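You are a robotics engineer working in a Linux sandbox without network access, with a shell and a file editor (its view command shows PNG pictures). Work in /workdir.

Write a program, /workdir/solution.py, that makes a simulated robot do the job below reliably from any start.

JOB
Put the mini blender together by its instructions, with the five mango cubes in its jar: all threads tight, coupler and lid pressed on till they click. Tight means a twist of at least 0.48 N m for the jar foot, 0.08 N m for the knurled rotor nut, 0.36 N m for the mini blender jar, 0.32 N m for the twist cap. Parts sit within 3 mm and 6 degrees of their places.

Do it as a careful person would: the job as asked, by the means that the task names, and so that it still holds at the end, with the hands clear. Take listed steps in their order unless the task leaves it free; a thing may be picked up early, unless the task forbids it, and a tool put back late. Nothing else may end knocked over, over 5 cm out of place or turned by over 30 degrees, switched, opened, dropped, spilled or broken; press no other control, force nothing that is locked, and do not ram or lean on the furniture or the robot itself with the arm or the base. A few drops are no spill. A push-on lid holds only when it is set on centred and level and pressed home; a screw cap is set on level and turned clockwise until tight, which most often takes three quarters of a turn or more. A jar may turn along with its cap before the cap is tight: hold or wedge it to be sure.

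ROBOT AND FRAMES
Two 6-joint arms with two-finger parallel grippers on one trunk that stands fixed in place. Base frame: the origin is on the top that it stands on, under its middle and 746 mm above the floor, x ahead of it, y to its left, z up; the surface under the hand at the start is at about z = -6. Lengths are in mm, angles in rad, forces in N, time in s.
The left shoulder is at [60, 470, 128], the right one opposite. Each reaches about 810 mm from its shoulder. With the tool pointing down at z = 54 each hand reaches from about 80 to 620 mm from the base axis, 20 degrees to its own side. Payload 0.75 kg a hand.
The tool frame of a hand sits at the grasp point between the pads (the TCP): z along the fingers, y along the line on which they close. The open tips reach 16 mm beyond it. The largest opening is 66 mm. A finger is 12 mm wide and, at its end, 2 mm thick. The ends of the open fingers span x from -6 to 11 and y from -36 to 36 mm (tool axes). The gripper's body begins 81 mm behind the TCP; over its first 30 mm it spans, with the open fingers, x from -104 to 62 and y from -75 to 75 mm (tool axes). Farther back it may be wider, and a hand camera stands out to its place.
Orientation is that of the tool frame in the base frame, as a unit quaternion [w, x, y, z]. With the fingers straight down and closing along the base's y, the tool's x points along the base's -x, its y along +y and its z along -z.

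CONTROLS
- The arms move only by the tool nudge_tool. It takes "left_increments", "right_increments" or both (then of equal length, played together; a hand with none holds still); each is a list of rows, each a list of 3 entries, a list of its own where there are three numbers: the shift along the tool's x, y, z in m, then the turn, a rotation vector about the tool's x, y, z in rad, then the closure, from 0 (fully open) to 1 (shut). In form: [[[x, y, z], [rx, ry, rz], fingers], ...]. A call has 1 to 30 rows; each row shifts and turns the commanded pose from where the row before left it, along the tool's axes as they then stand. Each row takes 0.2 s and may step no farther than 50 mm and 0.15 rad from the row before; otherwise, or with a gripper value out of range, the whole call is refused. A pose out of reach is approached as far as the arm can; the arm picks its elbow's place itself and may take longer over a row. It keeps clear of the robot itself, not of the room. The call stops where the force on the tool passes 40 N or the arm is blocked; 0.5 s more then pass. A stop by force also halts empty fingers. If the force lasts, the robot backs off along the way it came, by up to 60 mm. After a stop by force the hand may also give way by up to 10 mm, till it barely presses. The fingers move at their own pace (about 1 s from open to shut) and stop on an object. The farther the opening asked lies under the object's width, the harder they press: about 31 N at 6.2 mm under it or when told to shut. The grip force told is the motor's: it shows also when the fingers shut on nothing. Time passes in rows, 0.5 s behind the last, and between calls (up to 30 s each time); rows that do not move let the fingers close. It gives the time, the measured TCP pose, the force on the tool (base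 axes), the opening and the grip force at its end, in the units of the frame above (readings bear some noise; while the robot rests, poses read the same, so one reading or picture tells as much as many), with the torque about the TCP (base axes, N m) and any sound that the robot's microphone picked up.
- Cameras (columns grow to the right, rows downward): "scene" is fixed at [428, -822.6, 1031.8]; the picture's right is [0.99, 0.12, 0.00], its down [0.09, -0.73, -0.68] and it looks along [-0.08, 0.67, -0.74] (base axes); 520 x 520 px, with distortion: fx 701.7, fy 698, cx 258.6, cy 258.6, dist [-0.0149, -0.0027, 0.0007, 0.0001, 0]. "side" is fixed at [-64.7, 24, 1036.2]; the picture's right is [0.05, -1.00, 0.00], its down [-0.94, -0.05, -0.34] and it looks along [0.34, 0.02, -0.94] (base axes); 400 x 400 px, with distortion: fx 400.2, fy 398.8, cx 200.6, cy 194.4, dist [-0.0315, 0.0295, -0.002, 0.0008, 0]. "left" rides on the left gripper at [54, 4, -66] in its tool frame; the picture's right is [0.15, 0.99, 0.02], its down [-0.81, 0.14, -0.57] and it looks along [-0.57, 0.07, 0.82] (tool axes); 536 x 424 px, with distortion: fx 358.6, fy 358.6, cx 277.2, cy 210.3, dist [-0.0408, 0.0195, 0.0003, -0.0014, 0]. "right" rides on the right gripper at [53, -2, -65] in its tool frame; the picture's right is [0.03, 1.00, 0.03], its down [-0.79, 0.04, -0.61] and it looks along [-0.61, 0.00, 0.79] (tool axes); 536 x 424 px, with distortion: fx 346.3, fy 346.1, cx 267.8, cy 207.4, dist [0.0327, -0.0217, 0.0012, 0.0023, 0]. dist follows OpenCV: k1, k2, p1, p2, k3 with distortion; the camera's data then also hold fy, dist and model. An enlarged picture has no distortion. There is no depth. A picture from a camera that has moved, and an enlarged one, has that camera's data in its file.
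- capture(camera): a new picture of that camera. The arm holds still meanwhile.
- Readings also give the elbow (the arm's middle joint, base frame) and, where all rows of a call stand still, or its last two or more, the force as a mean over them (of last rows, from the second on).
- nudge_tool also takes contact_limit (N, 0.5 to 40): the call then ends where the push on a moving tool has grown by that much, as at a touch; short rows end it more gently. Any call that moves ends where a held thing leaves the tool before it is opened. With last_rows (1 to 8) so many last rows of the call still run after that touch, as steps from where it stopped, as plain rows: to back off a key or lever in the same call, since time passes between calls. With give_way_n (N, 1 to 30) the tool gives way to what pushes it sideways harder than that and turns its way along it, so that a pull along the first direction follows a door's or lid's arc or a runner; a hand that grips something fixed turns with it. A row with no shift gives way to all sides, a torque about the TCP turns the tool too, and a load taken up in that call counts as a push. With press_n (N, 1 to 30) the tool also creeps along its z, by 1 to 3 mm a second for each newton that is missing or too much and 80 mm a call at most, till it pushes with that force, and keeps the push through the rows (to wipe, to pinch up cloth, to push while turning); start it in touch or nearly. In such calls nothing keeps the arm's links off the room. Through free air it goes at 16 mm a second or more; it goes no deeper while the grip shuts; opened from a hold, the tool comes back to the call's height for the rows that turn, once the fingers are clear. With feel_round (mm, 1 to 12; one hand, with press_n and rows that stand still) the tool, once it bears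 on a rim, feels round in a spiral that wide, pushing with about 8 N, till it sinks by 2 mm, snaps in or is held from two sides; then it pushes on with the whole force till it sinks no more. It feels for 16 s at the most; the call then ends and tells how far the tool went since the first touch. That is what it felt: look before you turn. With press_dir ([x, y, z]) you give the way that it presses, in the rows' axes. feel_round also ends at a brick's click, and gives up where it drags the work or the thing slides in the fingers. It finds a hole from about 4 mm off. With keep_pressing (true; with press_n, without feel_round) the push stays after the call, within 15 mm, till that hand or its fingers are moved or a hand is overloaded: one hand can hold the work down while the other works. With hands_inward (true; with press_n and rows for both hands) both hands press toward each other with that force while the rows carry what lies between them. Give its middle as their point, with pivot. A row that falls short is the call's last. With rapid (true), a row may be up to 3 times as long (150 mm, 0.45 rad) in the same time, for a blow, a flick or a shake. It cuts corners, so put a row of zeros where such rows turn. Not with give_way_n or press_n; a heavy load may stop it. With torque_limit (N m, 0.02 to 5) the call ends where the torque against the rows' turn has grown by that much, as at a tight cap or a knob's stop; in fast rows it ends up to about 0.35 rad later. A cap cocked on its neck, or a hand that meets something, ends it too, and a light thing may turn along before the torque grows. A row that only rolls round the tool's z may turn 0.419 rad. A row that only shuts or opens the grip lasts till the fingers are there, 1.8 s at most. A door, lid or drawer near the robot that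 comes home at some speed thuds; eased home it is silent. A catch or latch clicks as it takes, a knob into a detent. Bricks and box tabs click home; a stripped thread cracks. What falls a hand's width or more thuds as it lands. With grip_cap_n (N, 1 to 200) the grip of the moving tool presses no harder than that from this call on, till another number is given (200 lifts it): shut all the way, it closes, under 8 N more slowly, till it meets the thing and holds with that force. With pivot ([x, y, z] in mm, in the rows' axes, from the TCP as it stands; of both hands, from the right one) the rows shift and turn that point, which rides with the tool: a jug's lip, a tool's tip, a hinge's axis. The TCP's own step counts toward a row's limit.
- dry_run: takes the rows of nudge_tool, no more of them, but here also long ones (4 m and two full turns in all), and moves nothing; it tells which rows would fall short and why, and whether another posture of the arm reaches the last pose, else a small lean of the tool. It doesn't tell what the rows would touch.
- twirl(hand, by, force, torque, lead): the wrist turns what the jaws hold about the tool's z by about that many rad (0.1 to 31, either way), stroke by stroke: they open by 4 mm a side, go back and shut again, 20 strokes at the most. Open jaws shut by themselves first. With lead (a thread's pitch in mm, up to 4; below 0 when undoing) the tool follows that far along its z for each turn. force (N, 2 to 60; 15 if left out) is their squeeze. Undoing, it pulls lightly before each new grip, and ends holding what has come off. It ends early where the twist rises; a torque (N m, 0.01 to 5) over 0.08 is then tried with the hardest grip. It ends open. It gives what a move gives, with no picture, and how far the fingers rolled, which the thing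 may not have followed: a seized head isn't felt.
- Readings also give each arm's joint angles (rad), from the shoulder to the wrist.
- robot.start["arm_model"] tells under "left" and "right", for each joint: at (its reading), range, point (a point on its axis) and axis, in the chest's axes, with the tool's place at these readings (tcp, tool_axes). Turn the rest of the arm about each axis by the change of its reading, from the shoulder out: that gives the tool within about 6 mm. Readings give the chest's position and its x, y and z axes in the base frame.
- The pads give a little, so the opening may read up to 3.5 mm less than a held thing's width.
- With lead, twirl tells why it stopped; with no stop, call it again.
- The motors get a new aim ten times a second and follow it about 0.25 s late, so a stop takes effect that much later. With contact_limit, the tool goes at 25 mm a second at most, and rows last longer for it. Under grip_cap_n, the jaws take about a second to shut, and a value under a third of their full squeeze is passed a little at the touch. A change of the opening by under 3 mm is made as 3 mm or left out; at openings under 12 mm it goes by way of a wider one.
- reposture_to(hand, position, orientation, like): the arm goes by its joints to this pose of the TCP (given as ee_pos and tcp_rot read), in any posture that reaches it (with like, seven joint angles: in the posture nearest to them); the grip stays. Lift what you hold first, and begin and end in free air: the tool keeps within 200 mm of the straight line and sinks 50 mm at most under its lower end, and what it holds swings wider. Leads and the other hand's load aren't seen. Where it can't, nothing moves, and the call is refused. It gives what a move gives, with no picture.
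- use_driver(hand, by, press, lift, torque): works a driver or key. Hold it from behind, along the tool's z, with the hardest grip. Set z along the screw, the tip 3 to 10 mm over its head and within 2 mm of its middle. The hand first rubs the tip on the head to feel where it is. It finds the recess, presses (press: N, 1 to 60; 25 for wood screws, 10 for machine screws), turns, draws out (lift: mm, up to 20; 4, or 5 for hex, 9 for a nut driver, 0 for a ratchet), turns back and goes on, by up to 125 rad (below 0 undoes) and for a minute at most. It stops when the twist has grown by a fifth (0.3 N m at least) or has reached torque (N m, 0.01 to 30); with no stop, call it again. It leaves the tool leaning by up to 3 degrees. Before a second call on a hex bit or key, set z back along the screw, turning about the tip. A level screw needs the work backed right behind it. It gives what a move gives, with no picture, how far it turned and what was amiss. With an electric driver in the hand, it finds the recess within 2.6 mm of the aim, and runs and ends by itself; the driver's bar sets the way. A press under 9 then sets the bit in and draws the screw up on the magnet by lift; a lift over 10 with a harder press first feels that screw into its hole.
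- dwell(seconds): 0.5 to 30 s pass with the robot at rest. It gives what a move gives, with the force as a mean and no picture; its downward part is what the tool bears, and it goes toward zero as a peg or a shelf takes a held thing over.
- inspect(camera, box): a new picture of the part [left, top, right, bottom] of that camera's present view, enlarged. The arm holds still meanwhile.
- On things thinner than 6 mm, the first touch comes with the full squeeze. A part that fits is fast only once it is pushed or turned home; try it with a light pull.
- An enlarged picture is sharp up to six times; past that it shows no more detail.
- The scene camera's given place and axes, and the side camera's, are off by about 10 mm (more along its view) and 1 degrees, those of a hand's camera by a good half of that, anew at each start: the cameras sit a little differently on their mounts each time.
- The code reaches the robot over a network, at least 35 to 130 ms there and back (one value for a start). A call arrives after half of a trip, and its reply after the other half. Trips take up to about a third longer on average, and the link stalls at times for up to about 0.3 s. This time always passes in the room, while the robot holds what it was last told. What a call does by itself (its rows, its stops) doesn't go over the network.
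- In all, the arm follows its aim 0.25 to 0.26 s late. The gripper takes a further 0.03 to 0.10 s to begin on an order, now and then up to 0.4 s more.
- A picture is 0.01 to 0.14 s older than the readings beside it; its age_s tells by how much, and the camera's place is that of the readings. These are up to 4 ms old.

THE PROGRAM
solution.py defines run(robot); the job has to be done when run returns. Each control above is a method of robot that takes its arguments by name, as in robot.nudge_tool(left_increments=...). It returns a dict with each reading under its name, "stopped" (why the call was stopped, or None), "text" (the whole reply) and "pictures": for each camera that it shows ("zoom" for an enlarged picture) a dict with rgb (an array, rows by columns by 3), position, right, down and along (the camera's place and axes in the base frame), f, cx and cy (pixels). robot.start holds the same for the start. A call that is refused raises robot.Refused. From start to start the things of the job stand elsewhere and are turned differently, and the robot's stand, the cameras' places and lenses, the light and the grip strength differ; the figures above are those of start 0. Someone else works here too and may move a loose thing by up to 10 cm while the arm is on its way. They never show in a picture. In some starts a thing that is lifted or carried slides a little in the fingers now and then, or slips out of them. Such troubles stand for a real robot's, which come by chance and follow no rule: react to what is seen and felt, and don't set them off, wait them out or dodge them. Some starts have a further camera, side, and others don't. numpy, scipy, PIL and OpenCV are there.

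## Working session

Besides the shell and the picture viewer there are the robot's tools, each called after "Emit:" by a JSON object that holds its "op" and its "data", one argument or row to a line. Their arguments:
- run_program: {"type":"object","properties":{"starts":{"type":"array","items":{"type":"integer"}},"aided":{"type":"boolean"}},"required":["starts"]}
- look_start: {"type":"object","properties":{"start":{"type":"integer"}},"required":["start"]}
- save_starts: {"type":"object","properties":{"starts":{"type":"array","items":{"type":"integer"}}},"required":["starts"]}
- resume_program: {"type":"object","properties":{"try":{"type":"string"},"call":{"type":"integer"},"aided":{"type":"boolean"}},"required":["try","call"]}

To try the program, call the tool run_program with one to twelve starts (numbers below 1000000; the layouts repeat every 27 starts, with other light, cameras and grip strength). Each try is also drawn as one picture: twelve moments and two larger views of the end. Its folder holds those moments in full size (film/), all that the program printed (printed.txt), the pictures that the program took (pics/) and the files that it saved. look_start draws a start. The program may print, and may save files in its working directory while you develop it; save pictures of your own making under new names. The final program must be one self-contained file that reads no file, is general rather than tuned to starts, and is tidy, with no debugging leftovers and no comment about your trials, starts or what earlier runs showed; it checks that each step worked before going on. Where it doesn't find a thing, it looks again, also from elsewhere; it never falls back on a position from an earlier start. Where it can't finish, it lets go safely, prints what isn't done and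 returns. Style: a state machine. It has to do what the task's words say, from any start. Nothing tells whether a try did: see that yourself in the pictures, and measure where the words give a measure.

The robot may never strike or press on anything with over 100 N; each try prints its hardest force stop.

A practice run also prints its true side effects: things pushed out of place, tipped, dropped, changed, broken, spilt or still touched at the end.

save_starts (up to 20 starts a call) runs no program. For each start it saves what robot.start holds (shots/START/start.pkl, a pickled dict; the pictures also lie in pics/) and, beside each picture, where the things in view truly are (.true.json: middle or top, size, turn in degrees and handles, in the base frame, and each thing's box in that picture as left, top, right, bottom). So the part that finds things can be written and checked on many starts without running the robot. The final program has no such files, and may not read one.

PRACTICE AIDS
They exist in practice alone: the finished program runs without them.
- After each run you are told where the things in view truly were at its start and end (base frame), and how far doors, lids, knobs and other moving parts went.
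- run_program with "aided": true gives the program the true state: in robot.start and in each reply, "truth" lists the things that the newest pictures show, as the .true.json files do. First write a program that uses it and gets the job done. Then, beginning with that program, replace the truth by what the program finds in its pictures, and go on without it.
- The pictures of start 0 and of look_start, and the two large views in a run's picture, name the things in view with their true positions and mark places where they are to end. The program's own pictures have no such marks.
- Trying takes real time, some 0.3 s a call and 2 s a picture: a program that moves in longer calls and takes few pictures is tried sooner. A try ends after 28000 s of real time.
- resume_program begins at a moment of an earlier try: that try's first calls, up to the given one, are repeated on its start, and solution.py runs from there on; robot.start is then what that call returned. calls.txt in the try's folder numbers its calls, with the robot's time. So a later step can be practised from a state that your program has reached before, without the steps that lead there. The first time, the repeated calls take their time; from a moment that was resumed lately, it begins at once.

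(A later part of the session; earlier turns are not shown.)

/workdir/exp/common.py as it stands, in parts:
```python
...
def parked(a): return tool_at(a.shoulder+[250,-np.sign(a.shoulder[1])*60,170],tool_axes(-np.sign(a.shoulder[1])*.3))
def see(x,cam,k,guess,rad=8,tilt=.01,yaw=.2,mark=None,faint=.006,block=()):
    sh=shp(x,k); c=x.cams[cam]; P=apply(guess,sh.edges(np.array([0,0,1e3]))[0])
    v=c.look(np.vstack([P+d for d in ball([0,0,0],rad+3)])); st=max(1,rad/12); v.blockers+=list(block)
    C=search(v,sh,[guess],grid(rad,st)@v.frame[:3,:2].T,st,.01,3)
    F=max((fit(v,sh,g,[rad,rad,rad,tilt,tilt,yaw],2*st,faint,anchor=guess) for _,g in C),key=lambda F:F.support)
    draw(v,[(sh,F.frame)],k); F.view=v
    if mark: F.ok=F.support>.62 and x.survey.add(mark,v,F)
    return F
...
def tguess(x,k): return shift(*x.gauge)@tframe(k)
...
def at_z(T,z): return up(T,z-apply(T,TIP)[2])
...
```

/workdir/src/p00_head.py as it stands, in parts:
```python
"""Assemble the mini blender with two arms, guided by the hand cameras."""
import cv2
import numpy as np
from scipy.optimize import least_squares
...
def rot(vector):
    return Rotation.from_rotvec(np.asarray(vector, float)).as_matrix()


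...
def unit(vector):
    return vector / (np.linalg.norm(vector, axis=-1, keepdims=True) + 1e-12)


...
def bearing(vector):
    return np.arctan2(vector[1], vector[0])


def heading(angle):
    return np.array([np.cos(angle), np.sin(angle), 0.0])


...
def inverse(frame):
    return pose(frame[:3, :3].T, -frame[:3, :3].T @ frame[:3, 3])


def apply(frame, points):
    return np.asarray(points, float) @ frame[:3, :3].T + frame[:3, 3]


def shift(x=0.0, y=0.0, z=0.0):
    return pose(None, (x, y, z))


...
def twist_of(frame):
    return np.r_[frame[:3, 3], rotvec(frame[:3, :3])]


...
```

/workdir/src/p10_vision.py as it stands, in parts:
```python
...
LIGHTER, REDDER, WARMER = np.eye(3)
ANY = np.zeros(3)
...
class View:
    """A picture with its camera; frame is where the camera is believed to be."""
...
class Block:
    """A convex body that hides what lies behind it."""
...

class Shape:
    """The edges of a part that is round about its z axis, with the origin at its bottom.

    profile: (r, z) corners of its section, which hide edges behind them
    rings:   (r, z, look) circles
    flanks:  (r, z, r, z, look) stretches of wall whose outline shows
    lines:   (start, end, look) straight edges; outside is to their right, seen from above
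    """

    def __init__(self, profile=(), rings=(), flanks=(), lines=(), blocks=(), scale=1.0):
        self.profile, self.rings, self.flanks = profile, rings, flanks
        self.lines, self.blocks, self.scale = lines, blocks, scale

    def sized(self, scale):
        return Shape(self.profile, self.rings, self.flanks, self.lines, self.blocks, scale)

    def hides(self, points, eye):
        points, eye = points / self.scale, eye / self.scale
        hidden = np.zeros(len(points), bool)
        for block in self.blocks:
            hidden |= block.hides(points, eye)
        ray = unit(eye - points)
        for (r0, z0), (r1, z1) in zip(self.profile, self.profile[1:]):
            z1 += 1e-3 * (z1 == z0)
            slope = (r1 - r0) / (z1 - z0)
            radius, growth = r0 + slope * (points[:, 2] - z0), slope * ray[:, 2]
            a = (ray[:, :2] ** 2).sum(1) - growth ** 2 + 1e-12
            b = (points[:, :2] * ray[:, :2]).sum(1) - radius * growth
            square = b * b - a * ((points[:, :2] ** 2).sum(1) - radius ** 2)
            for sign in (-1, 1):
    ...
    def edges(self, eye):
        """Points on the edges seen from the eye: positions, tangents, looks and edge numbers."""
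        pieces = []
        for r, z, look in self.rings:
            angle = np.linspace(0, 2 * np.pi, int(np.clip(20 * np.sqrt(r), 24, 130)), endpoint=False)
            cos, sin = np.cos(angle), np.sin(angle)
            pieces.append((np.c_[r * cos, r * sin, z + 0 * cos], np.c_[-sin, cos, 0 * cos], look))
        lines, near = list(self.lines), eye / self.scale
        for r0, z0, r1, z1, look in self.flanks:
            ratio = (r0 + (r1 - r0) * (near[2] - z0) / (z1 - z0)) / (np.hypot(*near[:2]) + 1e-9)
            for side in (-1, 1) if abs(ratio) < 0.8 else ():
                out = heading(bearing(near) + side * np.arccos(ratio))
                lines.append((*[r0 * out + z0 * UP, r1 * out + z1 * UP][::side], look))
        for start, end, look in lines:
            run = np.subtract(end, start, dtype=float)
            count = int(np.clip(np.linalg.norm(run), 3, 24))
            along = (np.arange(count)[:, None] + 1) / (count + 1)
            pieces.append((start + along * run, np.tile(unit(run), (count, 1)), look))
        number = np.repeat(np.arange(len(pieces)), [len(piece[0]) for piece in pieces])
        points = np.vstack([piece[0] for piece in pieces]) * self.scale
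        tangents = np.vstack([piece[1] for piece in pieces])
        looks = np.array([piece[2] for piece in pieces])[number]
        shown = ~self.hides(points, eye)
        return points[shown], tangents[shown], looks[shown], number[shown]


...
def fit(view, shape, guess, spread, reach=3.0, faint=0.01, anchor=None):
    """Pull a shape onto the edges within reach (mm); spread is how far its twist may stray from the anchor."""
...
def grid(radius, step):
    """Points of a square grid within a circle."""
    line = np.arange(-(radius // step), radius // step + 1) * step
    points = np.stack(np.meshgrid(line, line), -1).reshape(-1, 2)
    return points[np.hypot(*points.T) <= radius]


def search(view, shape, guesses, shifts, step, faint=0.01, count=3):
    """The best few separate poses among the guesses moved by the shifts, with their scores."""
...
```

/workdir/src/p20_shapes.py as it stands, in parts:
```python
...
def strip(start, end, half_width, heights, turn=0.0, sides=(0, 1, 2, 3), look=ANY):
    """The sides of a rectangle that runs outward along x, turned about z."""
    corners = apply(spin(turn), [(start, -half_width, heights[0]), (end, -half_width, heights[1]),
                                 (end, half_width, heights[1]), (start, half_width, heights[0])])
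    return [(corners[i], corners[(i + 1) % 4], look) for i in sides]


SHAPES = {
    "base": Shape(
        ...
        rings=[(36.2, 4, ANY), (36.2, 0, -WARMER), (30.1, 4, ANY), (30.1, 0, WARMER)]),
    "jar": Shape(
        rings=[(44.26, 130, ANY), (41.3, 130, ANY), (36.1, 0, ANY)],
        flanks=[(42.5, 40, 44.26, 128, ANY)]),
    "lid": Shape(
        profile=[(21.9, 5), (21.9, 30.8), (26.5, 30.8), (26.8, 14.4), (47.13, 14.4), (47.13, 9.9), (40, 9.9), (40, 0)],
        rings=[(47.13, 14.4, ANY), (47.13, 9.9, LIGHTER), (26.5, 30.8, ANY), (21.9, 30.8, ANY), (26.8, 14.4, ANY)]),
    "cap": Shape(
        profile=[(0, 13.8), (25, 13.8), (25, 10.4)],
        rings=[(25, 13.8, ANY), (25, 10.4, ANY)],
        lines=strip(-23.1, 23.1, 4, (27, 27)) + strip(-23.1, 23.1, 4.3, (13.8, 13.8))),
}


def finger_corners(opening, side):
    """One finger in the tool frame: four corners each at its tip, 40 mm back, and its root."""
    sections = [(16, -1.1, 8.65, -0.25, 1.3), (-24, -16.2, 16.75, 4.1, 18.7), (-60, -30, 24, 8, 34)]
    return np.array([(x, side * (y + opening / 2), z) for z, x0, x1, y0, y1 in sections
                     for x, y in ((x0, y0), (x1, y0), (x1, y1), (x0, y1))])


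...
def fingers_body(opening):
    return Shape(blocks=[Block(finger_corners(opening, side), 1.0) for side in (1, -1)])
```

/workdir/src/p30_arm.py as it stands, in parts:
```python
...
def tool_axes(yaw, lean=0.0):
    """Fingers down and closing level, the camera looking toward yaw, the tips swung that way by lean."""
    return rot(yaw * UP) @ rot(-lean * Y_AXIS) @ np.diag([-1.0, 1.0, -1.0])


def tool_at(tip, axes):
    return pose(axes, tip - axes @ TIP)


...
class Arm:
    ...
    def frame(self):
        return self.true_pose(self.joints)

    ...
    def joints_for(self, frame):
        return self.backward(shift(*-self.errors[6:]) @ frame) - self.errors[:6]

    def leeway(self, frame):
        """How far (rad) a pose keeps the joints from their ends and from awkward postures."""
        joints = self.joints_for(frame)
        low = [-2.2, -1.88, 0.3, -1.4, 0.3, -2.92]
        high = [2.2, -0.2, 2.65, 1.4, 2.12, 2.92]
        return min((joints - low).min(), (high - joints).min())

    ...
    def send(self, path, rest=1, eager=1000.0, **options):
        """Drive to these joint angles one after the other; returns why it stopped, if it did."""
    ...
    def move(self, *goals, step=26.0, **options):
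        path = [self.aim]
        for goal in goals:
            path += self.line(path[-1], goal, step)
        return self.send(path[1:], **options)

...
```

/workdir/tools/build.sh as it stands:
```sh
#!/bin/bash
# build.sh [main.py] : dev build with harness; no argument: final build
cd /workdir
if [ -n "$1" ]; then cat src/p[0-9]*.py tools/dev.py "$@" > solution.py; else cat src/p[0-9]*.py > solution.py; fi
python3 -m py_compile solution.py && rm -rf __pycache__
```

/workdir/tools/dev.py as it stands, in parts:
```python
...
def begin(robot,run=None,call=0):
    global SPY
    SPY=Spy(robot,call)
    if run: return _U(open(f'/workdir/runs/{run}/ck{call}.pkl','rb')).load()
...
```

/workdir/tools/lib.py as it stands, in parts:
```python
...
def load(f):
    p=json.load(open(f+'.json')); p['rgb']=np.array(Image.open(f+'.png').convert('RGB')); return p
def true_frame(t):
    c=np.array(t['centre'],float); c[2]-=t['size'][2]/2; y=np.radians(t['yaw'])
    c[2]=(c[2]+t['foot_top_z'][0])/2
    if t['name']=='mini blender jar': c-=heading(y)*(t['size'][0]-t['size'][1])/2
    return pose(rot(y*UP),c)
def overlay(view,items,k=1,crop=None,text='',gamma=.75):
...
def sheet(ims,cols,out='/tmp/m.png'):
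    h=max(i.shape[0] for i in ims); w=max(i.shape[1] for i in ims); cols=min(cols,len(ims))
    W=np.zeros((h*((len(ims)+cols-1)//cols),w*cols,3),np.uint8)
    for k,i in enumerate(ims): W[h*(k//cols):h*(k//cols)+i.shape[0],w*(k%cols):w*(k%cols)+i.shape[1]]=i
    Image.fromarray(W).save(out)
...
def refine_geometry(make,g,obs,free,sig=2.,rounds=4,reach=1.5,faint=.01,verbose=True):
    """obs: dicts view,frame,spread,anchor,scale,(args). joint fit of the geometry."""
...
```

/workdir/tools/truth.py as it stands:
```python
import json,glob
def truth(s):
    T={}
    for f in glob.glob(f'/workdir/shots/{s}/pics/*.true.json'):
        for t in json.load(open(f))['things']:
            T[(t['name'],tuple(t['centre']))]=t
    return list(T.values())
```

View /tmp/m.png

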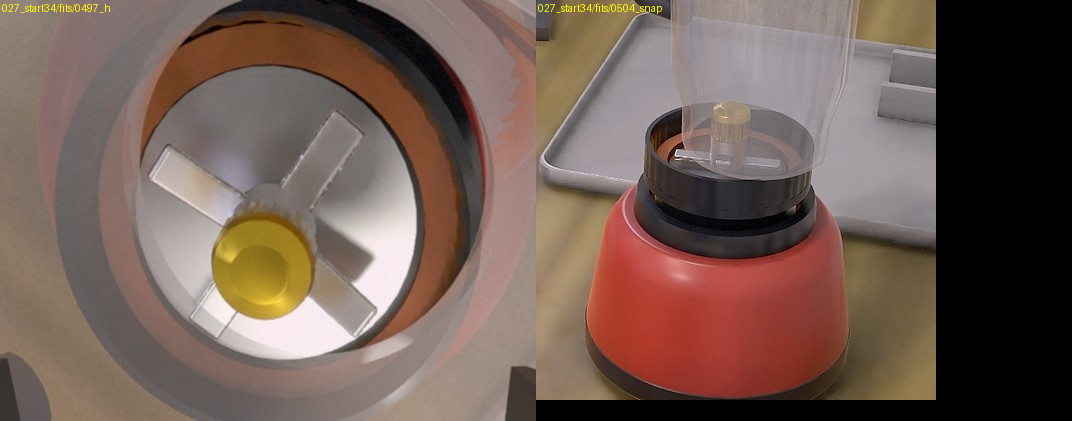

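```bash
cd /workdir && python3 - <<'E'
import re
p='/workdir/src/p10_vision.py'; s=open(p).read()
s=s.replace('''    lines:   (start, end, look) straight edges; outside is to their right, seen from above
    """

    def __init__(self, profile=(), rings=(), flanks=(), lines=(), blocks=(), scale=1.0):
        self.profile, self.rings, self.flanks = profile, rings, flanks
        self.lines, self.blocks, self.scale = lines, blocks, scale

    def sized(self, scale):
        return Shape(self.profile, self.rings, self.flanks, self.lines, self.blocks, scale)
''','''    lines:   (start, end, look) straight edges; outside is to their right, seen from above
    rods:    (start, end, radius, look) round bars whose outline shows
    blocks:  convex bodies that hide edges behind them
    """

    profile: tuple = ()
    rings: tuple = ()
    flanks: tuple = ()
    lines: tuple = ()
    rods: tuple = ()
    blocks: tuple = ()
    scale: float = 1.0

    def sized(self, scale):
        return Shape(*self[:-1], scale)
''').replace('class Shape:','class Shape(NamedTuple):')
s=s.replace('''        for start, end, look in lines:
            run =''','''        for start, end, radius, look in self.rods:
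            out = radius * unit(np.cross(np.subtract(end, start), near - start))
            lines += [(start + out, end + out, look), (end - out, start - out, look)]
        for start, end, look in lines:
            run =''')
open(p,'w').write(s)
p='/workdir/src/p00_head.py'; s=open(p).read()
s=s.replace('import cv2\n','from typing import NamedTuple\n\nimport cv2\n'); open(p,'w').write(s)
E
cat >> tools/lib.py <<'E'
def kept(f):
    o=pickle.load(open(f,'rb')); F=o['frame']
    v=View(dict(rgb=o['rgb'],right=F[:3,0],down=F[:3,1],along=F[:3,2],position=F[:3,3],f=o['focal'][0],fy=o['focal'][1],cx=o['centre'][0],cy=o['centre'][1],dist=o['dist']))
    v.tool=o['tool']
    if v.tool is not None: v.blockers=[(fingers_body(o['opening']),v.tool)]
    o['view']=v; return o
def enhance(v):
    import copy; w=copy.copy(v); lab=cv2.cvtColor(v.rgb,cv2.COLOR_RGB2LAB); lab[...,0]=cv2.createCLAHE(3,(4,4)).apply(lab[...,0]); w.rgb=cv2.cvtColor(lab,cv2.COLOR_LAB2RGB); return w
E
cat > /tmp/g1.py <<'E'
import sys; sys.path.insert(0,'/workdir/tools')
from lib import *
def jar(g):
    return Shape(rings=[(g[0],130,-LIGHTER),(g[1],130,LIGHTER),(g[2],0,ANY),(g[3],0,ANY)],flanks=[(g[4],40,g[0],128,ANY)],
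      rods=[((47,0,g[5]),(62,0,g[6]),g[11],LIGHTER),((g[7],0,88),(g[8],0,58),g[12],LIGHTER),((62,0,g[9]),(47,0,g[10]),g[11],LIGHTER)])
g=[44.26,41.3,36.1,33,42.5,107,106,75.7,75.7,41,39,6,6]
obs=[]
for f in sorted(glob.glob('/workdir/runs/02[67]*/view*jar.pkl')+glob.glob('/workdir/runs/02[67]*/view*held.pkl')):
    o=kept(f); v=o['view']; sh=jar(g).sized(o['scale']); held=o['k']=='held'
    sp=[8,8,3,.05,.05,.1] if held else [8,8,1,.005,.005,.1]
    C=search(v,sh,[o['guess']],np.c_[grid(12,1),0*grid(12,1)[:,0]],1.5,.01,3)
    F=max((fit(v,sh,c,sp,3,.004,anchor=o['guess']) for _,c in C),key=lambda F:F.support)
    o.update(frame=F.frame,spread=sp,anchor=o['guess']); obs.append(o)
g=refine_geometry(jar,g,obs,list(range(13)),faint=.004,reach=2.5,rounds=6)
for o in obs: print(o['support'].round(2),twist_of(inverse(o['anchor'])@o['frame']))
sheet([overlay(enhance(o['view']),[(jar(g).sized(o['scale']),o['frame'])]) for o in obs],4)
E
python3 /tmp/g1.py
```

```text
Traceback (most recent call last):
  File "/tmp/g1.py", line 14, in <module>
    g=refine_geometry(jar,g,obs,list(range(13)),faint=.004,reach=2.5,rounds=6)
  File "/workdir/tools/lib.py", line 47, in refine_geometry
    A=allpts(g); idx=np.linalg.norm(t.local[:,None]-A,axis=2).argmin(1); G=[]
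  File "/workdir/tools/lib.py", line 46, in allpts
    s=mk(g); s.hides=lambda p,e:np.zeros(len(p),bool); return s.edges(eye)[0]
             ^^^^^^^
AttributeError: 'Shape' object attribute 'hides' is read-only
```

View /tmp/m.png

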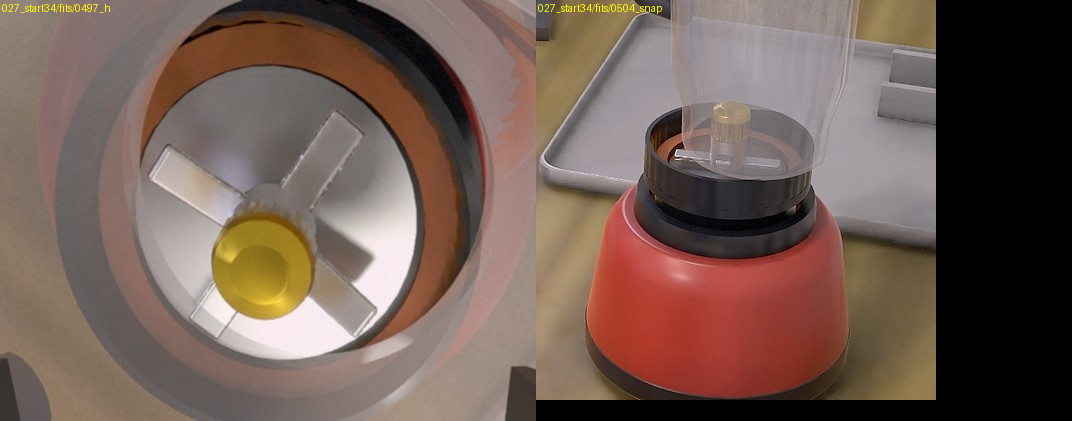

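```bash
cd /workdir && sed -i 's/s=mk(g); s.hides=lambda p,e:np.zeros(len(p),bool); return s.edges(eye)\[0\]/return mk(g)._replace(profile=(),blocks=()).edges(eye)[0]/' tools/lib.py && python3 /tmp/g1.py
```

```text
[ 44.2   41.34  35.85  32.88  42.22 107.67 107.31  75.    74.44  43.85  41.23   6.1    5.98] support 0.529
[ 44.25  41.38  35.55  32.47  42.14 107.78 107.06  74.89  75.03  46.79  42.08   6.17   6.01] support 0.578
sd [0.06 0.06 0.03 0.03 0.05 0.3  0.35 0.18 0.34 0.53 0.5  0.03 0.03]
0.63 [ 1.43  0.94  0.03  0.    0.   -0.04]
0.54 [ 1.01  0.5  -0.48  0.    0.    0.08]
0.62 [ 0.58  0.67  0.4  -0.   -0.    0.03]
0.63 [ 0.73 -0.06  0.17 -0.    0.    0.01]
0.68 [ 1.66  0.52 -0.42  0.   -0.    0.01]
0.43 [ 6.97 -3.79  5.34  0.    0.01  0.02]
0.57 [-0.97 -0.19 -1.41 -0.    0.   -0.02]
0.61 [-5.04  0.75 -1.83  0.    0.03 -0.03]
0.58 [ 1.09  0.15 -0.89 -0.   -0.01  0.01]
0.48 [ 7.43  3.22  1.23  0.01  0.02 -0.  ]
```

View /tmp/m.png

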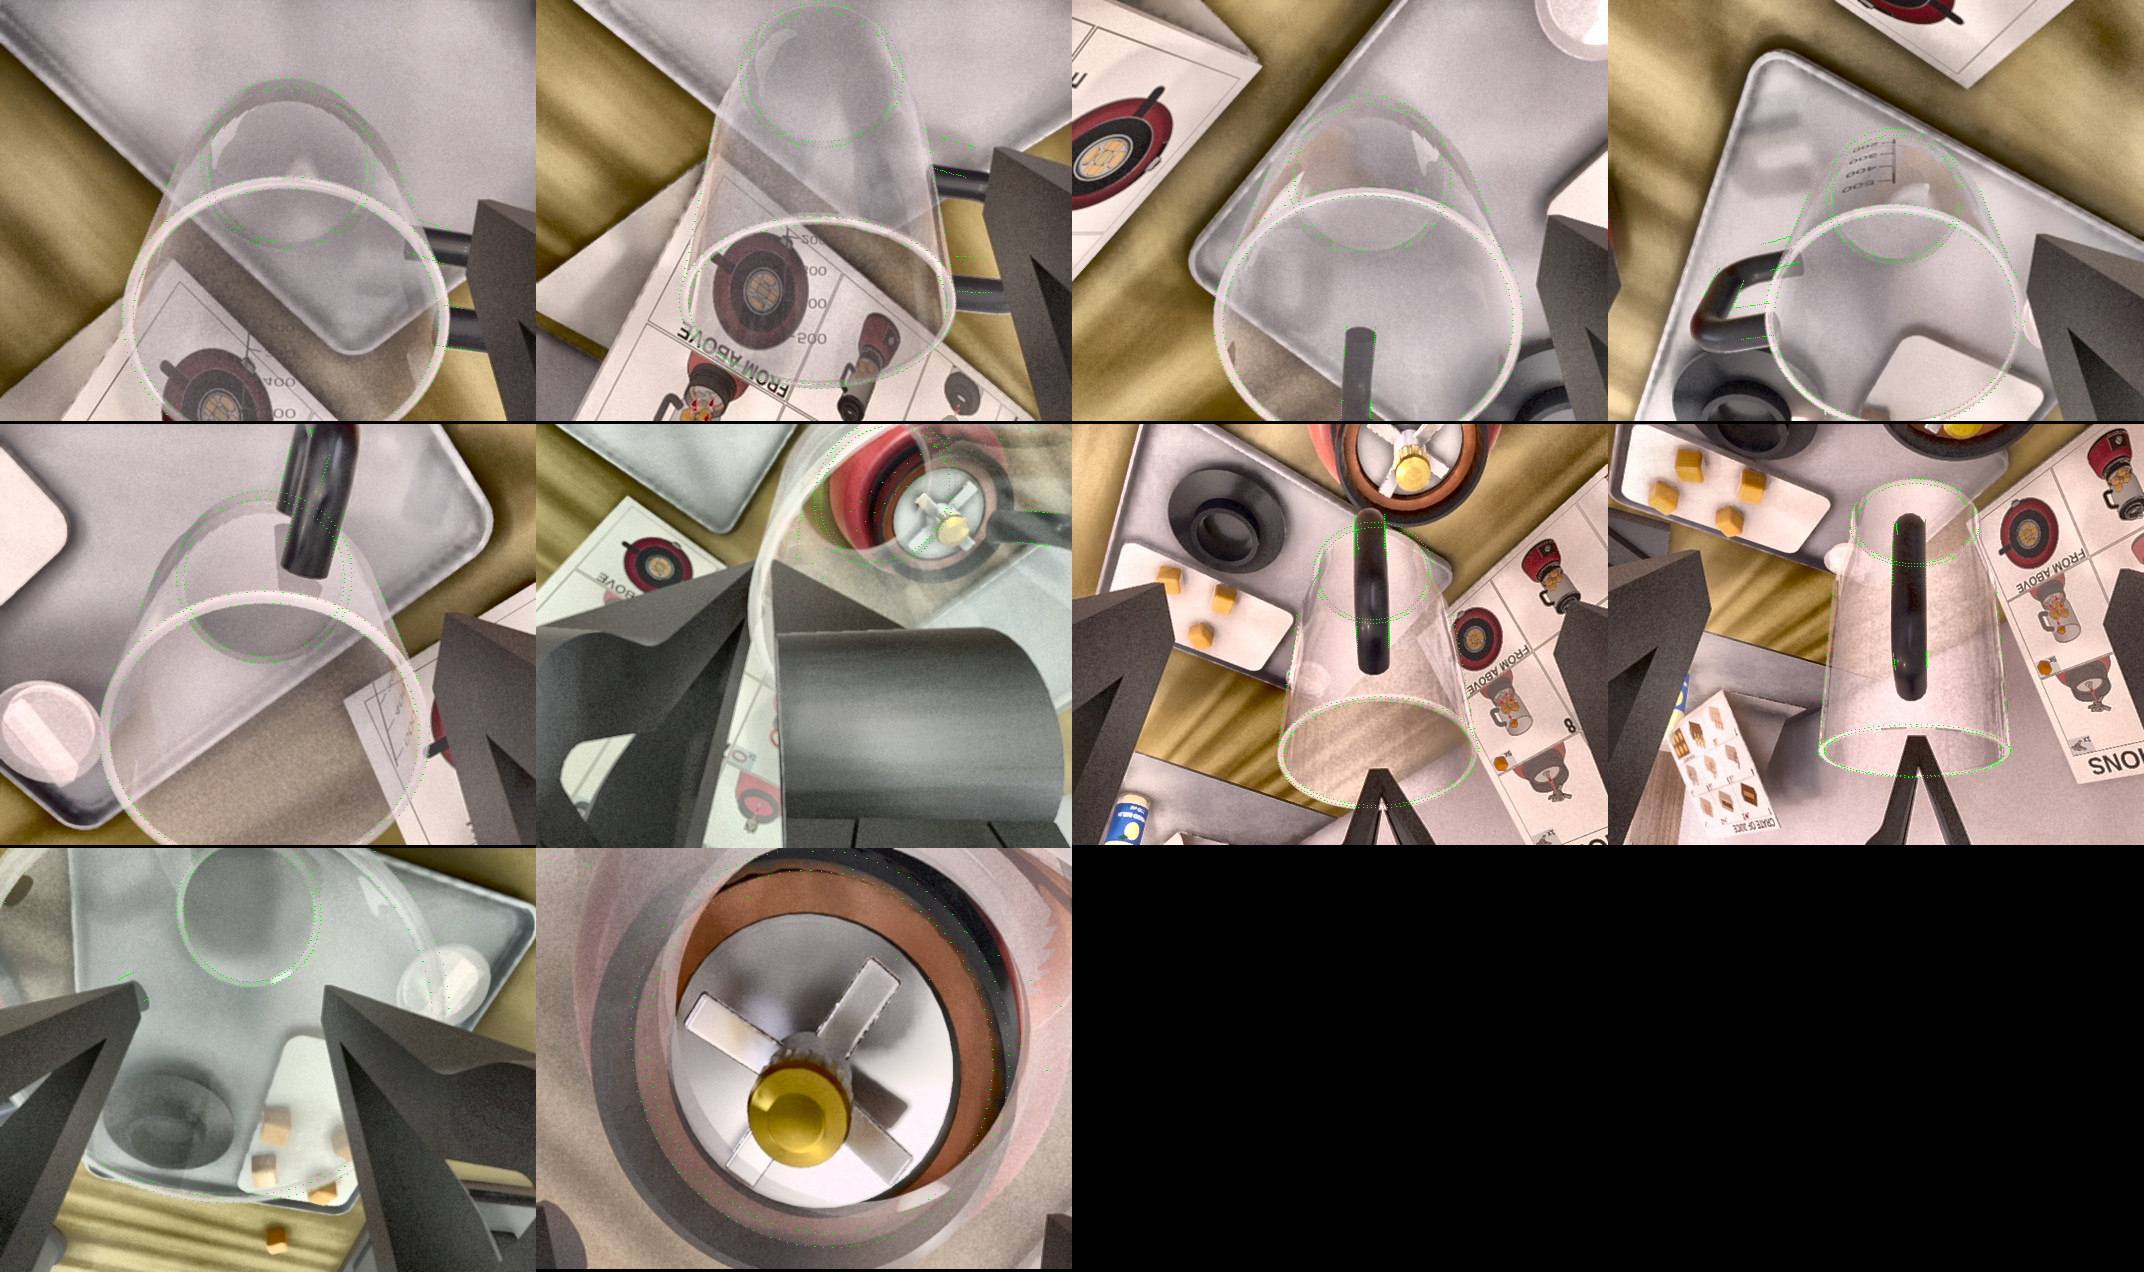

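```bash
cd /workdir && cat > /tmp/g1.py <<'E'
import sys; sys.path.insert(0,'/workdir/tools')
from lib import *
def jar(g):
    return Shape(rings=[(g[0],130,-LIGHTER),(g[1],130,LIGHTER),(g[2],0,ANY),(g[3],0,ANY)],flanks=[(g[4],40,g[0],128,ANY)],
      rods=[((47,0,g[5]),(62,0,g[6]),g[11],LIGHTER),((g[7],0,85),(g[8],0,60),g[12],LIGHTER),((62,0,g[9]),(47,0,g[10]),g[11],LIGHTER)])
def filled(g):
    return Shape(profile=[(0,g[8]),(g[7],g[8]),(g[5],g[6]),(9.1,25),(9,22.2),(g[2],22.2),(g[2],g[3]),(37,g[3]),(37,33),(g[1],37.5),(g[0],37.5),(40.5,17)],
      rings=[(g[0],37.5,ANY),(g[1],37.5,ANY),(g[2],g[3],WARMER),(g[4],g[3],-WARMER),(g[5],g[6],ANY),(g[7],g[8],ANY),(g[9],g[10],-LIGHTER)],flanks=[(g[11],43,g[5],g[6],-WARMER)])
def cap(g):
    return Shape(rings=[(g[0],g[1],-LIGHTER),(g[2],g[3],-LIGHTER),(g[4],g[5],-LIGHTER),(g[6],0,-LIGHTER)],
      lines=strip(-g[7],g[7],g[8],(g[9],g[9]),look=-LIGHTER)+strip(-g[10],g[10],g[11],(g[12],g[12]),look=-LIGHTER))
ims=[]
for mk,g,files in ((jar,[44.26,41.3,36.1,33,42.2,101,100,75,75,46,45,6,6],glob.glob('/workdir/runs/026*/view*jar.pkl')+glob.glob('/workdir/runs/026*/view050[57]*')),
   (filled,[40.9,38.7,30.1,27.8,36.2,8.9,56,5.2,58.6,28.9,22.2,9.1],glob.glob('/workdir/runs/026*/view*filled.pkl')),
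   (cap,[25,13.8,25,10.4,19.6,10.4,19.6,23.1,4,27,23.1,4.3,13.8],glob.glob('/workdir/runs/026*/view*cap.pkl'))):
  obs=[]
  for f in sorted(files):
    o=kept(f); v=o['view']; sh=mk(g).sized(o['scale']); held=o['k']=='held'
    sp=[8,8,3,.05,.05,.1] if held else [8,8,.3,.003,.003,.1]
    C=search(v,sh,[o['guess']],np.c_[grid(12,1),0*grid(12,1)[:,0]],1.,.01,3)
    F=max((fit(v,sh,c,sp,2,.004,anchor=o['guess']) for _,c in C),key=lambda F:F.support)
    o.update(frame=F.frame,spread=sp,anchor=o['guess']); obs.append(o)
  g=refine_geometry(mk,g,obs,list(range(len(g))),faint=.004,reach=1.5,rounds=6)
  for o in obs: print(o['support'].round(2),(o['frame']-o['anchor'])[:3,3])
  ims+=[overlay(enhance(o['view']),[(mk(g).sized(o['scale']),o['frame'])],2,crop=500) for o in (obs[:1]+obs[3:5] if mk is jar else obs)]
sheet(ims,3)
E
python3 /tmp/g1.py
```

```text
[ 44.27  41.38  35.99  32.89  42.11 101.99 100.97  74.68  74.57  47.15  45.72   6.12   6.02] support 0.55
[ 44.25  41.36  35.65  32.46  42.2  102.67 101.13  75.16  74.51  47.23  45.64   6.27   6.01] support 0.611
sd [0.04 0.03 0.03 0.03 0.05 0.45 0.56 0.35 0.38 0.74 0.61 0.03 0.03]
0.62 [-1.5   0.63  0.09]
0.56 [-1.01  0.59 -0.39]
0.64 [-0.97  0.17  0.13]
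0.63 [-0.34  0.7   0.14]
0.65 [-1.36  1.15 -0.35]
0.56 [ 0.66 -0.78 -1.33]
0.61 [ 2.04 -4.82 -1.76]
[41.31 39.04 30.22 27.34 36.42  9.07 55.33  5.33 58.68 29.11 22.24  9.6 ] support 0.653
[41.32 39.04 30.05 27.12 36.28  8.97 54.47  5.54 58.78 29.15 22.16  9.77] support 0.748
sd [0.06 0.05 0.05 0.05 0.06 0.02 0.05 0.03 0.06 0.05 0.07 0.06]
0.77 [-3.04 -1.4   0.21]
0.71 [-2.53 -0.2  -0.17]
0.77 [-4.11 -1.12  0.03]
[25.01 13.16 25.23 10.98 19.82 10.24 19.65 23.11  4.01 26.63 23.09  4.14 13.82] support 0.41
[24.9  13.57 25.4  12.34 19.85 10.36 19.7  22.91  3.98 26.97 22.72  3.89 14.69] support 0.544
sd [0.03 0.11 0.03 0.11 0.02 0.11 0.03 0.05 0.02 0.13 0.07 0.03 0.14]
0.56 [0.39 0.48 0.03]
0.57 [ 0.06  0.6  -0.08]
0.5 [0.29 0.54 0.17]
```

View /tmp/m.png

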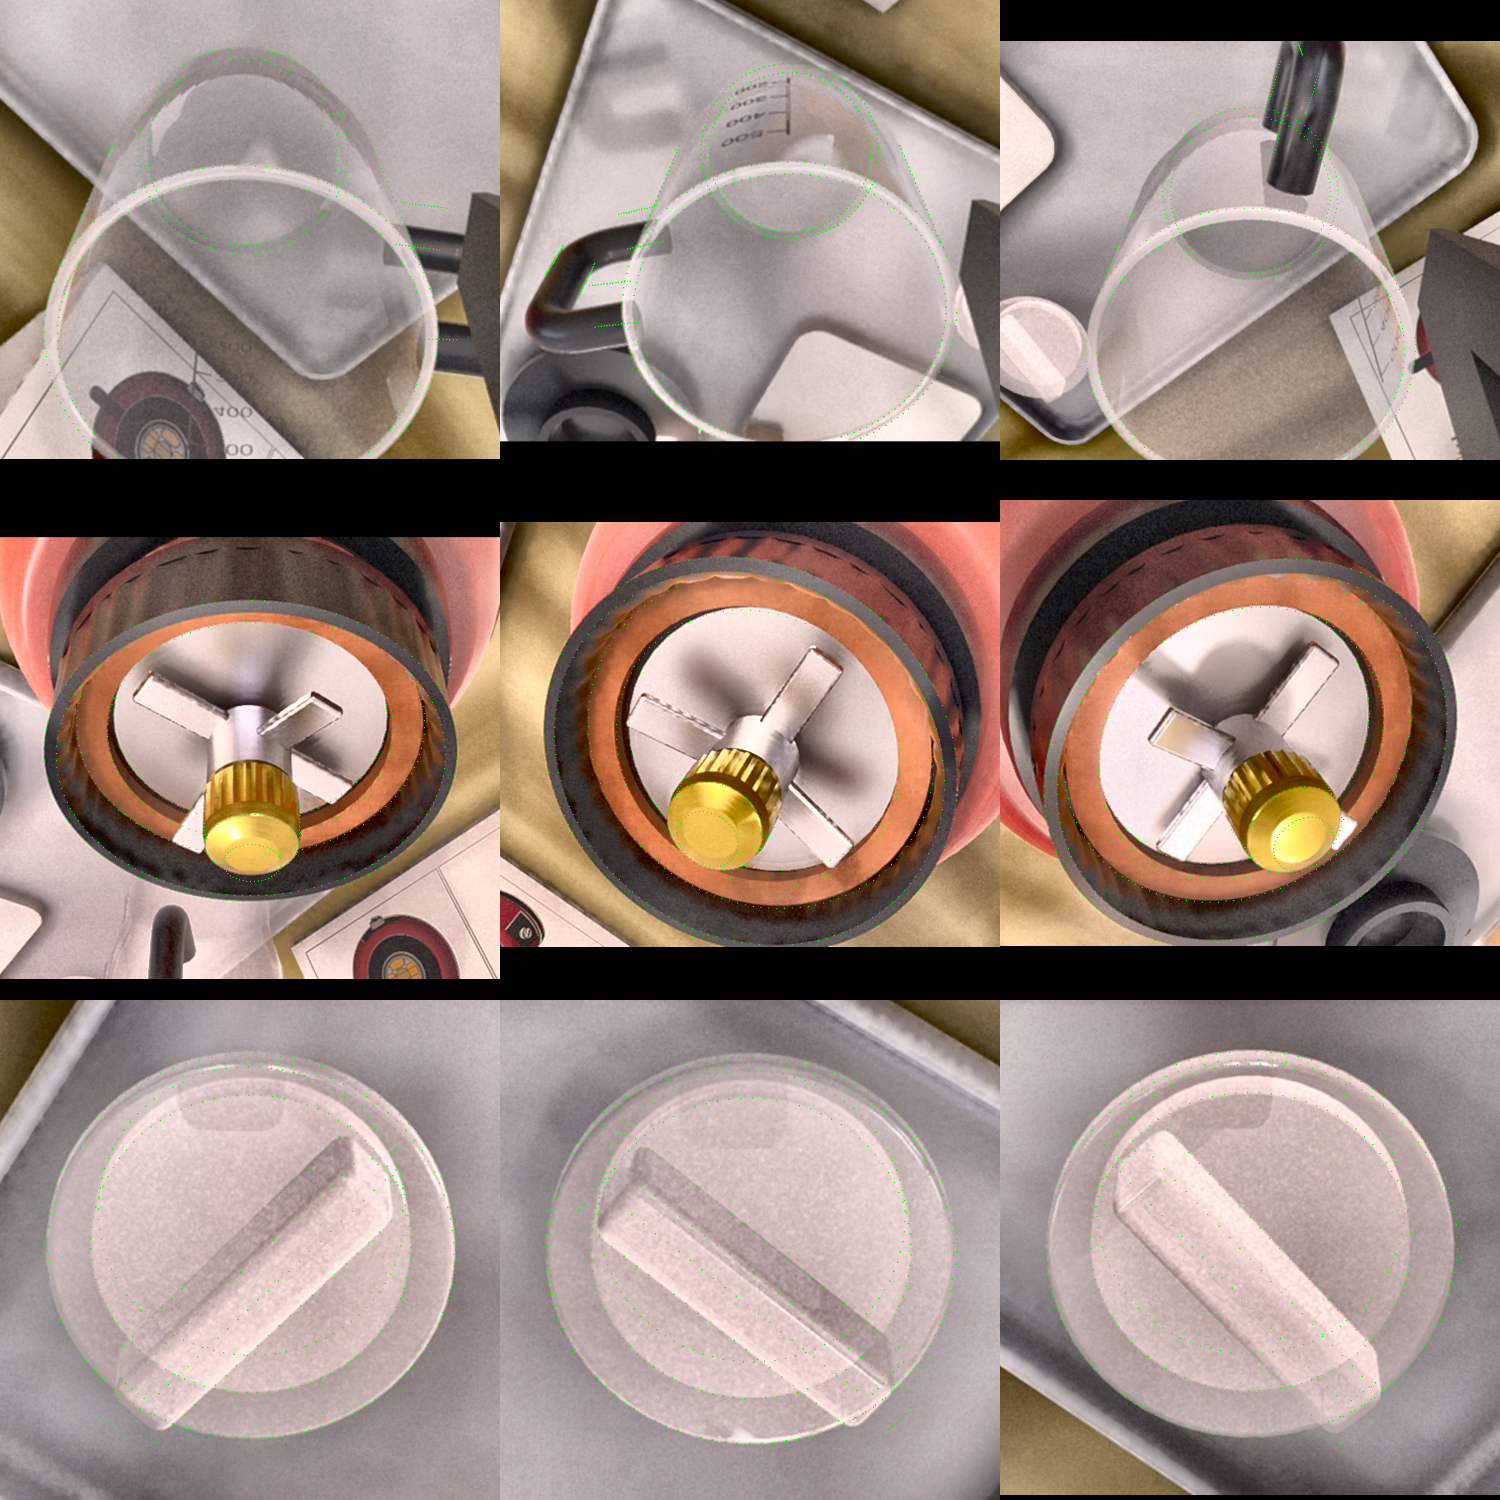

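```bash
cd /workdir && sed -i 's/42.2,101,100,75,75,46,45,6,6/42.2,113,112,75,75,58,56,6,6/; s/(g\[7\],0,85),(g\[8\],0,60)/(g[7],0,98),(g[8],0,72)/' /tmp/g1.py && python3 - <<'E'
s=open('/tmp/g1.py').read()
s=s.replace("return Shape(rings=[(g[0],g[1],-LIGHTER),(g[2],g[3],-LIGHTER),(g[4],g[5],-LIGHTER),(g[6],0,-LIGHTER)],","return Shape(rings=[(g[0],g[1],-LIGHTER),(g[4],g[5],-LIGHTER)],blocks=[Block([(a*22.5,b*3.6,z) for a in(-1,1) for b in(-1,1) for z in(15,26.5)])],")
s=s.replace("  ims+=","  if mk is filled:\n    o=kept(glob.glob('/workdir/runs/027*/view0497*')[0]); v=o['view']; sh=mk(g).sized(o['scale']); G=shift(*o['gauge'])@true_frame(o['truth']['jar foot']); F=max((fit(v,sh,c,[8,8,1,.005,.005,.001],2,.006,anchor=G) for _,c in search(v,sh,[G],np.c_[grid(14,1),0*grid(14,1)[:,0]],1.,.01,3)),key=lambda F:F.support); print('through',F.support,(F.frame-G)[:3,3]); o['frame']=F.frame; obs=[o]\n  ims+=").replace('crop=500','crop=400').replace('sheet(ims,3)','sheet(ims,4)')
open('/tmp/g1.py','w').write(s)
E
python3 /tmp/g1.py
```

```text
[ 44.28  41.38  36.01  32.9   42.12 113.03 112.5   75.91  76.07  56.43  55.51   6.     6.06] support 0.564
[ 44.25  41.35  35.63  32.49  42.18 113.1  112.89  76.49  76.4   55.19  55.38   5.96   6.02] support 0.64
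sd [0.04 0.03 0.03 0.03 0.05 0.25 0.3  0.15 0.26 0.4  0.33 0.02 0.03]
0.66 [-1.55  0.62  0.09]
0.6 [-0.96  0.62 -0.39]
0.63 [-0.92  0.2   0.13]
0.7 [-0.35  0.61  0.11]
0.7 [-1.36  1.18 -0.31]
0.57 [ 0.5  -0.9  -1.36]
0.63 [ 2.05 -4.8  -1.76]
[41.31 39.04 30.22 27.34 36.42  9.06 55.28  5.33 58.66 29.11 22.24  9.6 ] support 0.655
[41.32 39.04 30.05 27.12 36.28  8.97 54.48  5.53 58.77 29.15 22.16  9.77] support 0.744
sd [0.06 0.05 0.05 0.05 0.06 0.02 0.05 0.03 0.06 0.05 0.07 0.06]
0.77 [-3.04 -1.41  0.21]
0.7 [-2.55 -0.2  -0.15]
0.77 [-4.11 -1.13  0.02]
through 0.6136819470349337 [-10.56  -0.41  -0.06]
[25.04 13.36 25.   10.41 19.88 10.39 19.6  23.04  4.   26.78 23.36  4.28 14.49] support 0.434
[24.97 13.23 25.   10.41 19.89 10.01 19.6  23.02  3.98 26.37 23.73  4.17 15.49] support 0.66
sd [0.11 1.01 2.   2.   0.09 1.02 2.   0.11 0.03 0.95 0.13 0.08 1.01]
0.72 [ 0.55  0.57 -0.1 ]
0.71 [ 0.02  0.71 -0.14]
0.56 [0.36 0.44 0.06]
```

View /tmp/m.png

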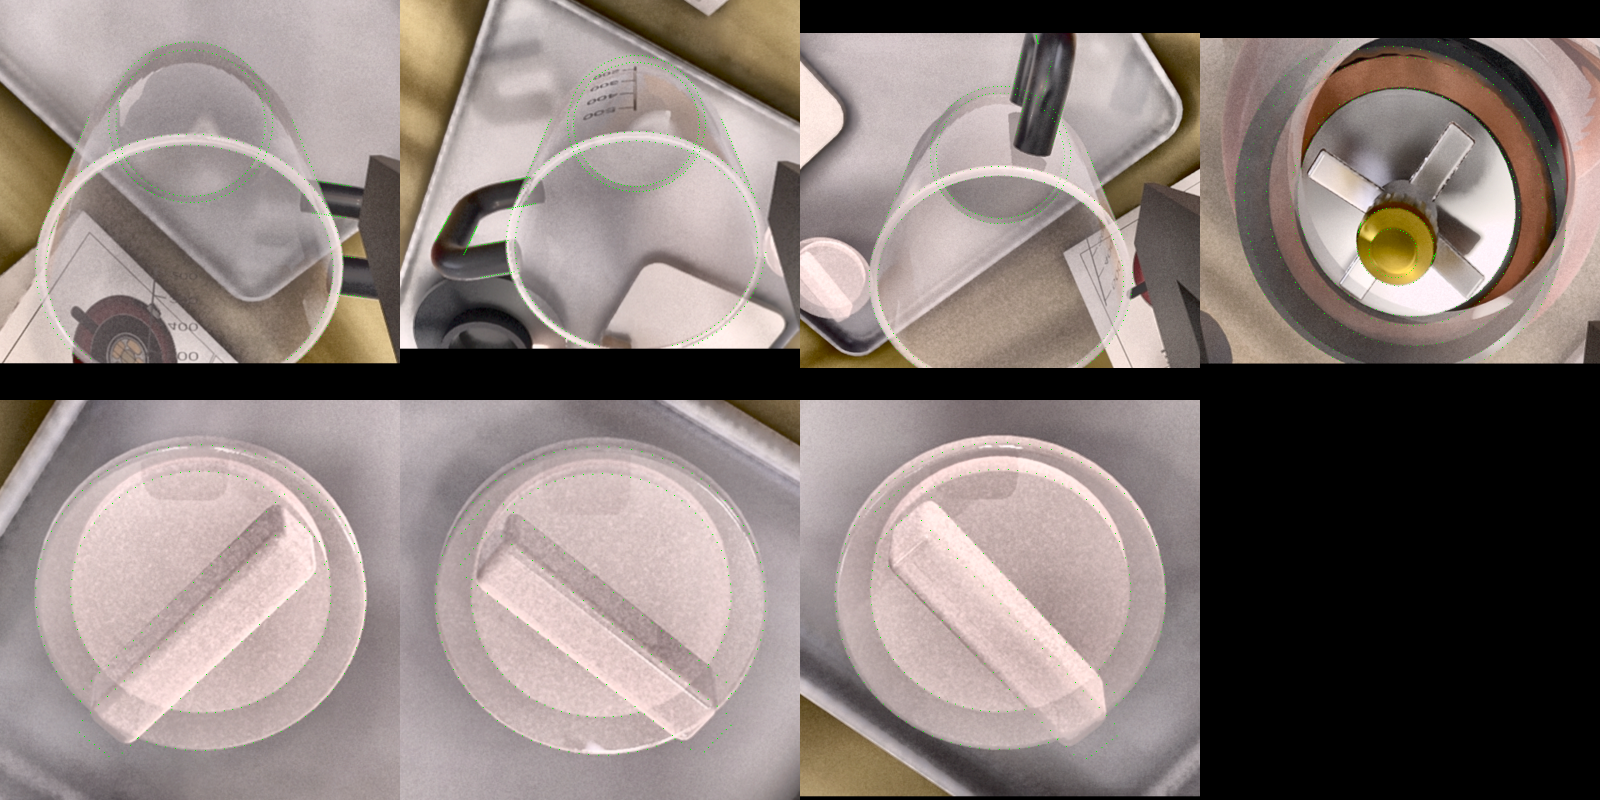

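```bash
cd /workdir && python3 - <<'E'
p='src/p20_shapes.py'; s=open(p).read()
a=s.index('    "jar": Shape('); b=s.index('    "lid": Shape(')
s=s[:a]+'''    "filled foot": Shape(
        profile=[(0, 58.8), (5.5, 58.8), (9, 54.5), (9, 22.2), (30.1, 22.2), (30.1, 27.1), (37, 27.1), (37, 33),
                 (39, 37.5), (41.3, 37.5), (40.5, 17)],
        rings=[(41.3, 37.5, ANY), (39, 37.5, ANY), (30.1, 27.1, WARMER), (36.3, 27.1, -WARMER), (9, 54.5, ANY),
               (5.5, 58.8, ANY), (29.15, 22.2, -LIGHTER)]),
    "jar": Shape(
        rings=[(44.25, 130, -LIGHTER), (41.35, 130, LIGHTER), (35.6, 0, ANY), (32.5, 0, ANY)],
        flanks=[(42.2, 40, 44.25, 128, ANY)],
        rods=[((47, 0, 113), (62, 0, 113), 6, LIGHTER), ((76.4, 0, 98), (76.4, 0, 72), 6, LIGHTER),
              ((62, 0, 55.3), (47, 0, 55.3), 6, LIGHTER)]),
'''+s[b:]
a=s.index('    "cap": Shape('); b=s.index('}\n\n\ndef finger_corners')
s=s[:a]+'''    "cap": Shape(
        rings=[(25, 13.5, -LIGHTER), (19.9, 10.3, -LIGHTER)],
        lines=[line for z in (14.5, 26.8) for line in strip(-23, 23, 4, (z, z), look=-LIGHTER)],
        blocks=[Block(cuboid((-22.5, -3.6, 15), (22.5, 3.6, 26.5)))]),
'''+s[b:]
s=s.replace('SHAPES = {','''def cuboid(low, high):
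    return np.stack(np.meshgrid(*zip(low, high)), -1).reshape(-1, 3).astype(float)


SHAPES = {''')
open(p,'w').write(s)
E
cat > exp/e18.py <<'E'
def run(robot):
    x=begin(robot,'026_start34',467); s=x.survey.scale; rng=np.random.default_rng(1); out=[]
    for h in('right','left'):
        a=x.arms[h]; P=tguess(x,'foot'); n=0; a.move(at_z(a.frame,200))
        while n<36:
            az=bearing(P[:3,3]-a.shoulder); R=rot(-rng.uniform(-.1,.7)*heading(az+np.pi/2+rng.uniform(-1,1)))@tool_axes(az+rng.uniform(-2.9,2.9))
            T=tool_at(P[:3,3]+[*rng.uniform(-25,25,2),rng.uniform(90,190)],R); c=T@x.cams[h].mount; d=apply(inverse(c),P[:3,3]+[0,0,30])
            if a.leeway(T)<0 or np.hypot(d[0]/d[2],d[1]/d[2]+.25)>.22: continue
            if n<14 and a.joints_for(T)[2]>.55: continue
            n+=1; a.send([a.joints_for(T)]); F=see(x,h,'filled foot',P,14,.05,1e-4); v=F.view
            out.append(dict(h=h,q=v.joints,seen=inverse(v.frame)@F.frame,sup=F.support,info=F.information,mount=x.cams[h].mount,err=a.errors,cerr=x.cams[h].errors,off=(F.frame-P)[:3,3],tilt=F.frame[:2,2],side=a.side,sh=a.shoulder,len=a.lengths))
        a.send([a.joints_for(parked(a))])
    pickle.dump(out,open('post.pkl','wb'))
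E
bash tools/build.sh exp/common.py exp/e18.py
```

```text
(no output)
```

Emit:
{"op": "resume_program", "data": {
  "try": "026_start34",
  "call": 467,
  "aided": true
}}

```text
start 34: the program ran to its end; ended at 1233 s after 175 calls; force stops 0; side effects: none; picture: runs/028_start34/film.png
truly, at the start (base frame, mm): mini blender base middle [294.0, -11.0, 39.0], turned 177.0 degrees; four-winged rotor middle [276.0, 337.0, 2.0], turned 75.0 degrees; sealing ring middle [427.0, 283.0, 20.0], turned 52.0 degrees; mango cube middle [159.0, -295.0, 12.0], turned 159.0 degrees; mango cube middle [176.0, -244.0, 12.0], turned -73.0 degrees; mango cube middle [216.0, -302.0, 12.0], turned 142.0 degrees; mango cube middle [225.0, -244.0, 12.0], turned -2.0 degrees; mango cube middle [54.0, -276.0, 1.0], turned -156.0 degrees; drive coupler middle [250.0, 180.0, 2.0], turned -131.0 degrees; jar foot middle [408.0, 184.0, 19.0], turned -74.0 degrees; knurled rotor nut middle [263.0, 254.0, 2.0], turned -76.0 degrees; mini blender jar middle [354.0, -190.0, 60.0], turned 122.0 degrees; mini blender lid middle [209.0, -168.0, 10.0], turned 120.0 degrees; twist cap middle [342.0, -320.0, 8.0], turned 164.0 degrees; mini blender leaflet middle [547.0, -38.0, 114.0], turned -99.0 degrees; blender jar tray middle [263.0, -228.0, -3.0], turned -95.0 degrees
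truly, at the end (base frame, mm): mini blender base middle [286.0, -8.0, 39.0], turned 134.0 degrees; four-winged rotor middle [285.0, -8.0, 111.0], turned 83.0 degrees; sealing ring middle [286.0, -9.0, 102.0], turned -13.0 degrees; mango cube middle [159.0, -295.0, 12.0], turned 159.0 degrees; mango cube middle [176.0, -244.0, 12.0], turned -73.0 degrees; mango cube middle [216.0, -302.0, 12.0], turned 142.0 degrees; mango cube middle [225.0, -244.0, 12.0], turned -2.0 degrees; mango cube middle [54.0, -276.0, 1.0], turned -156.0 degrees; jar foot middle [286.0, -8.0, 101.0], turned 128.0 degrees; knurled rotor nut middle [286.0, -8.0, 127.0], turned -77.0 degrees; mini blender jar middle [354.0, -190.0, 60.0], turned 122.0 degrees; mini blender lid middle [209.0, -168.0, 10.0], turned 120.0 degrees; twist cap middle [342.0, -320.0, 8.0], turned 164.0 degrees; small fruit board middle [211.0, -283.0, -2.0], turned 85.0 degrees; blender parts tray middle [341.0, 243.0, 4.0], turned -103.0 degrees; blender jar tray middle [263.0, -228.0, -3.0], turned -95.0 degrees
```

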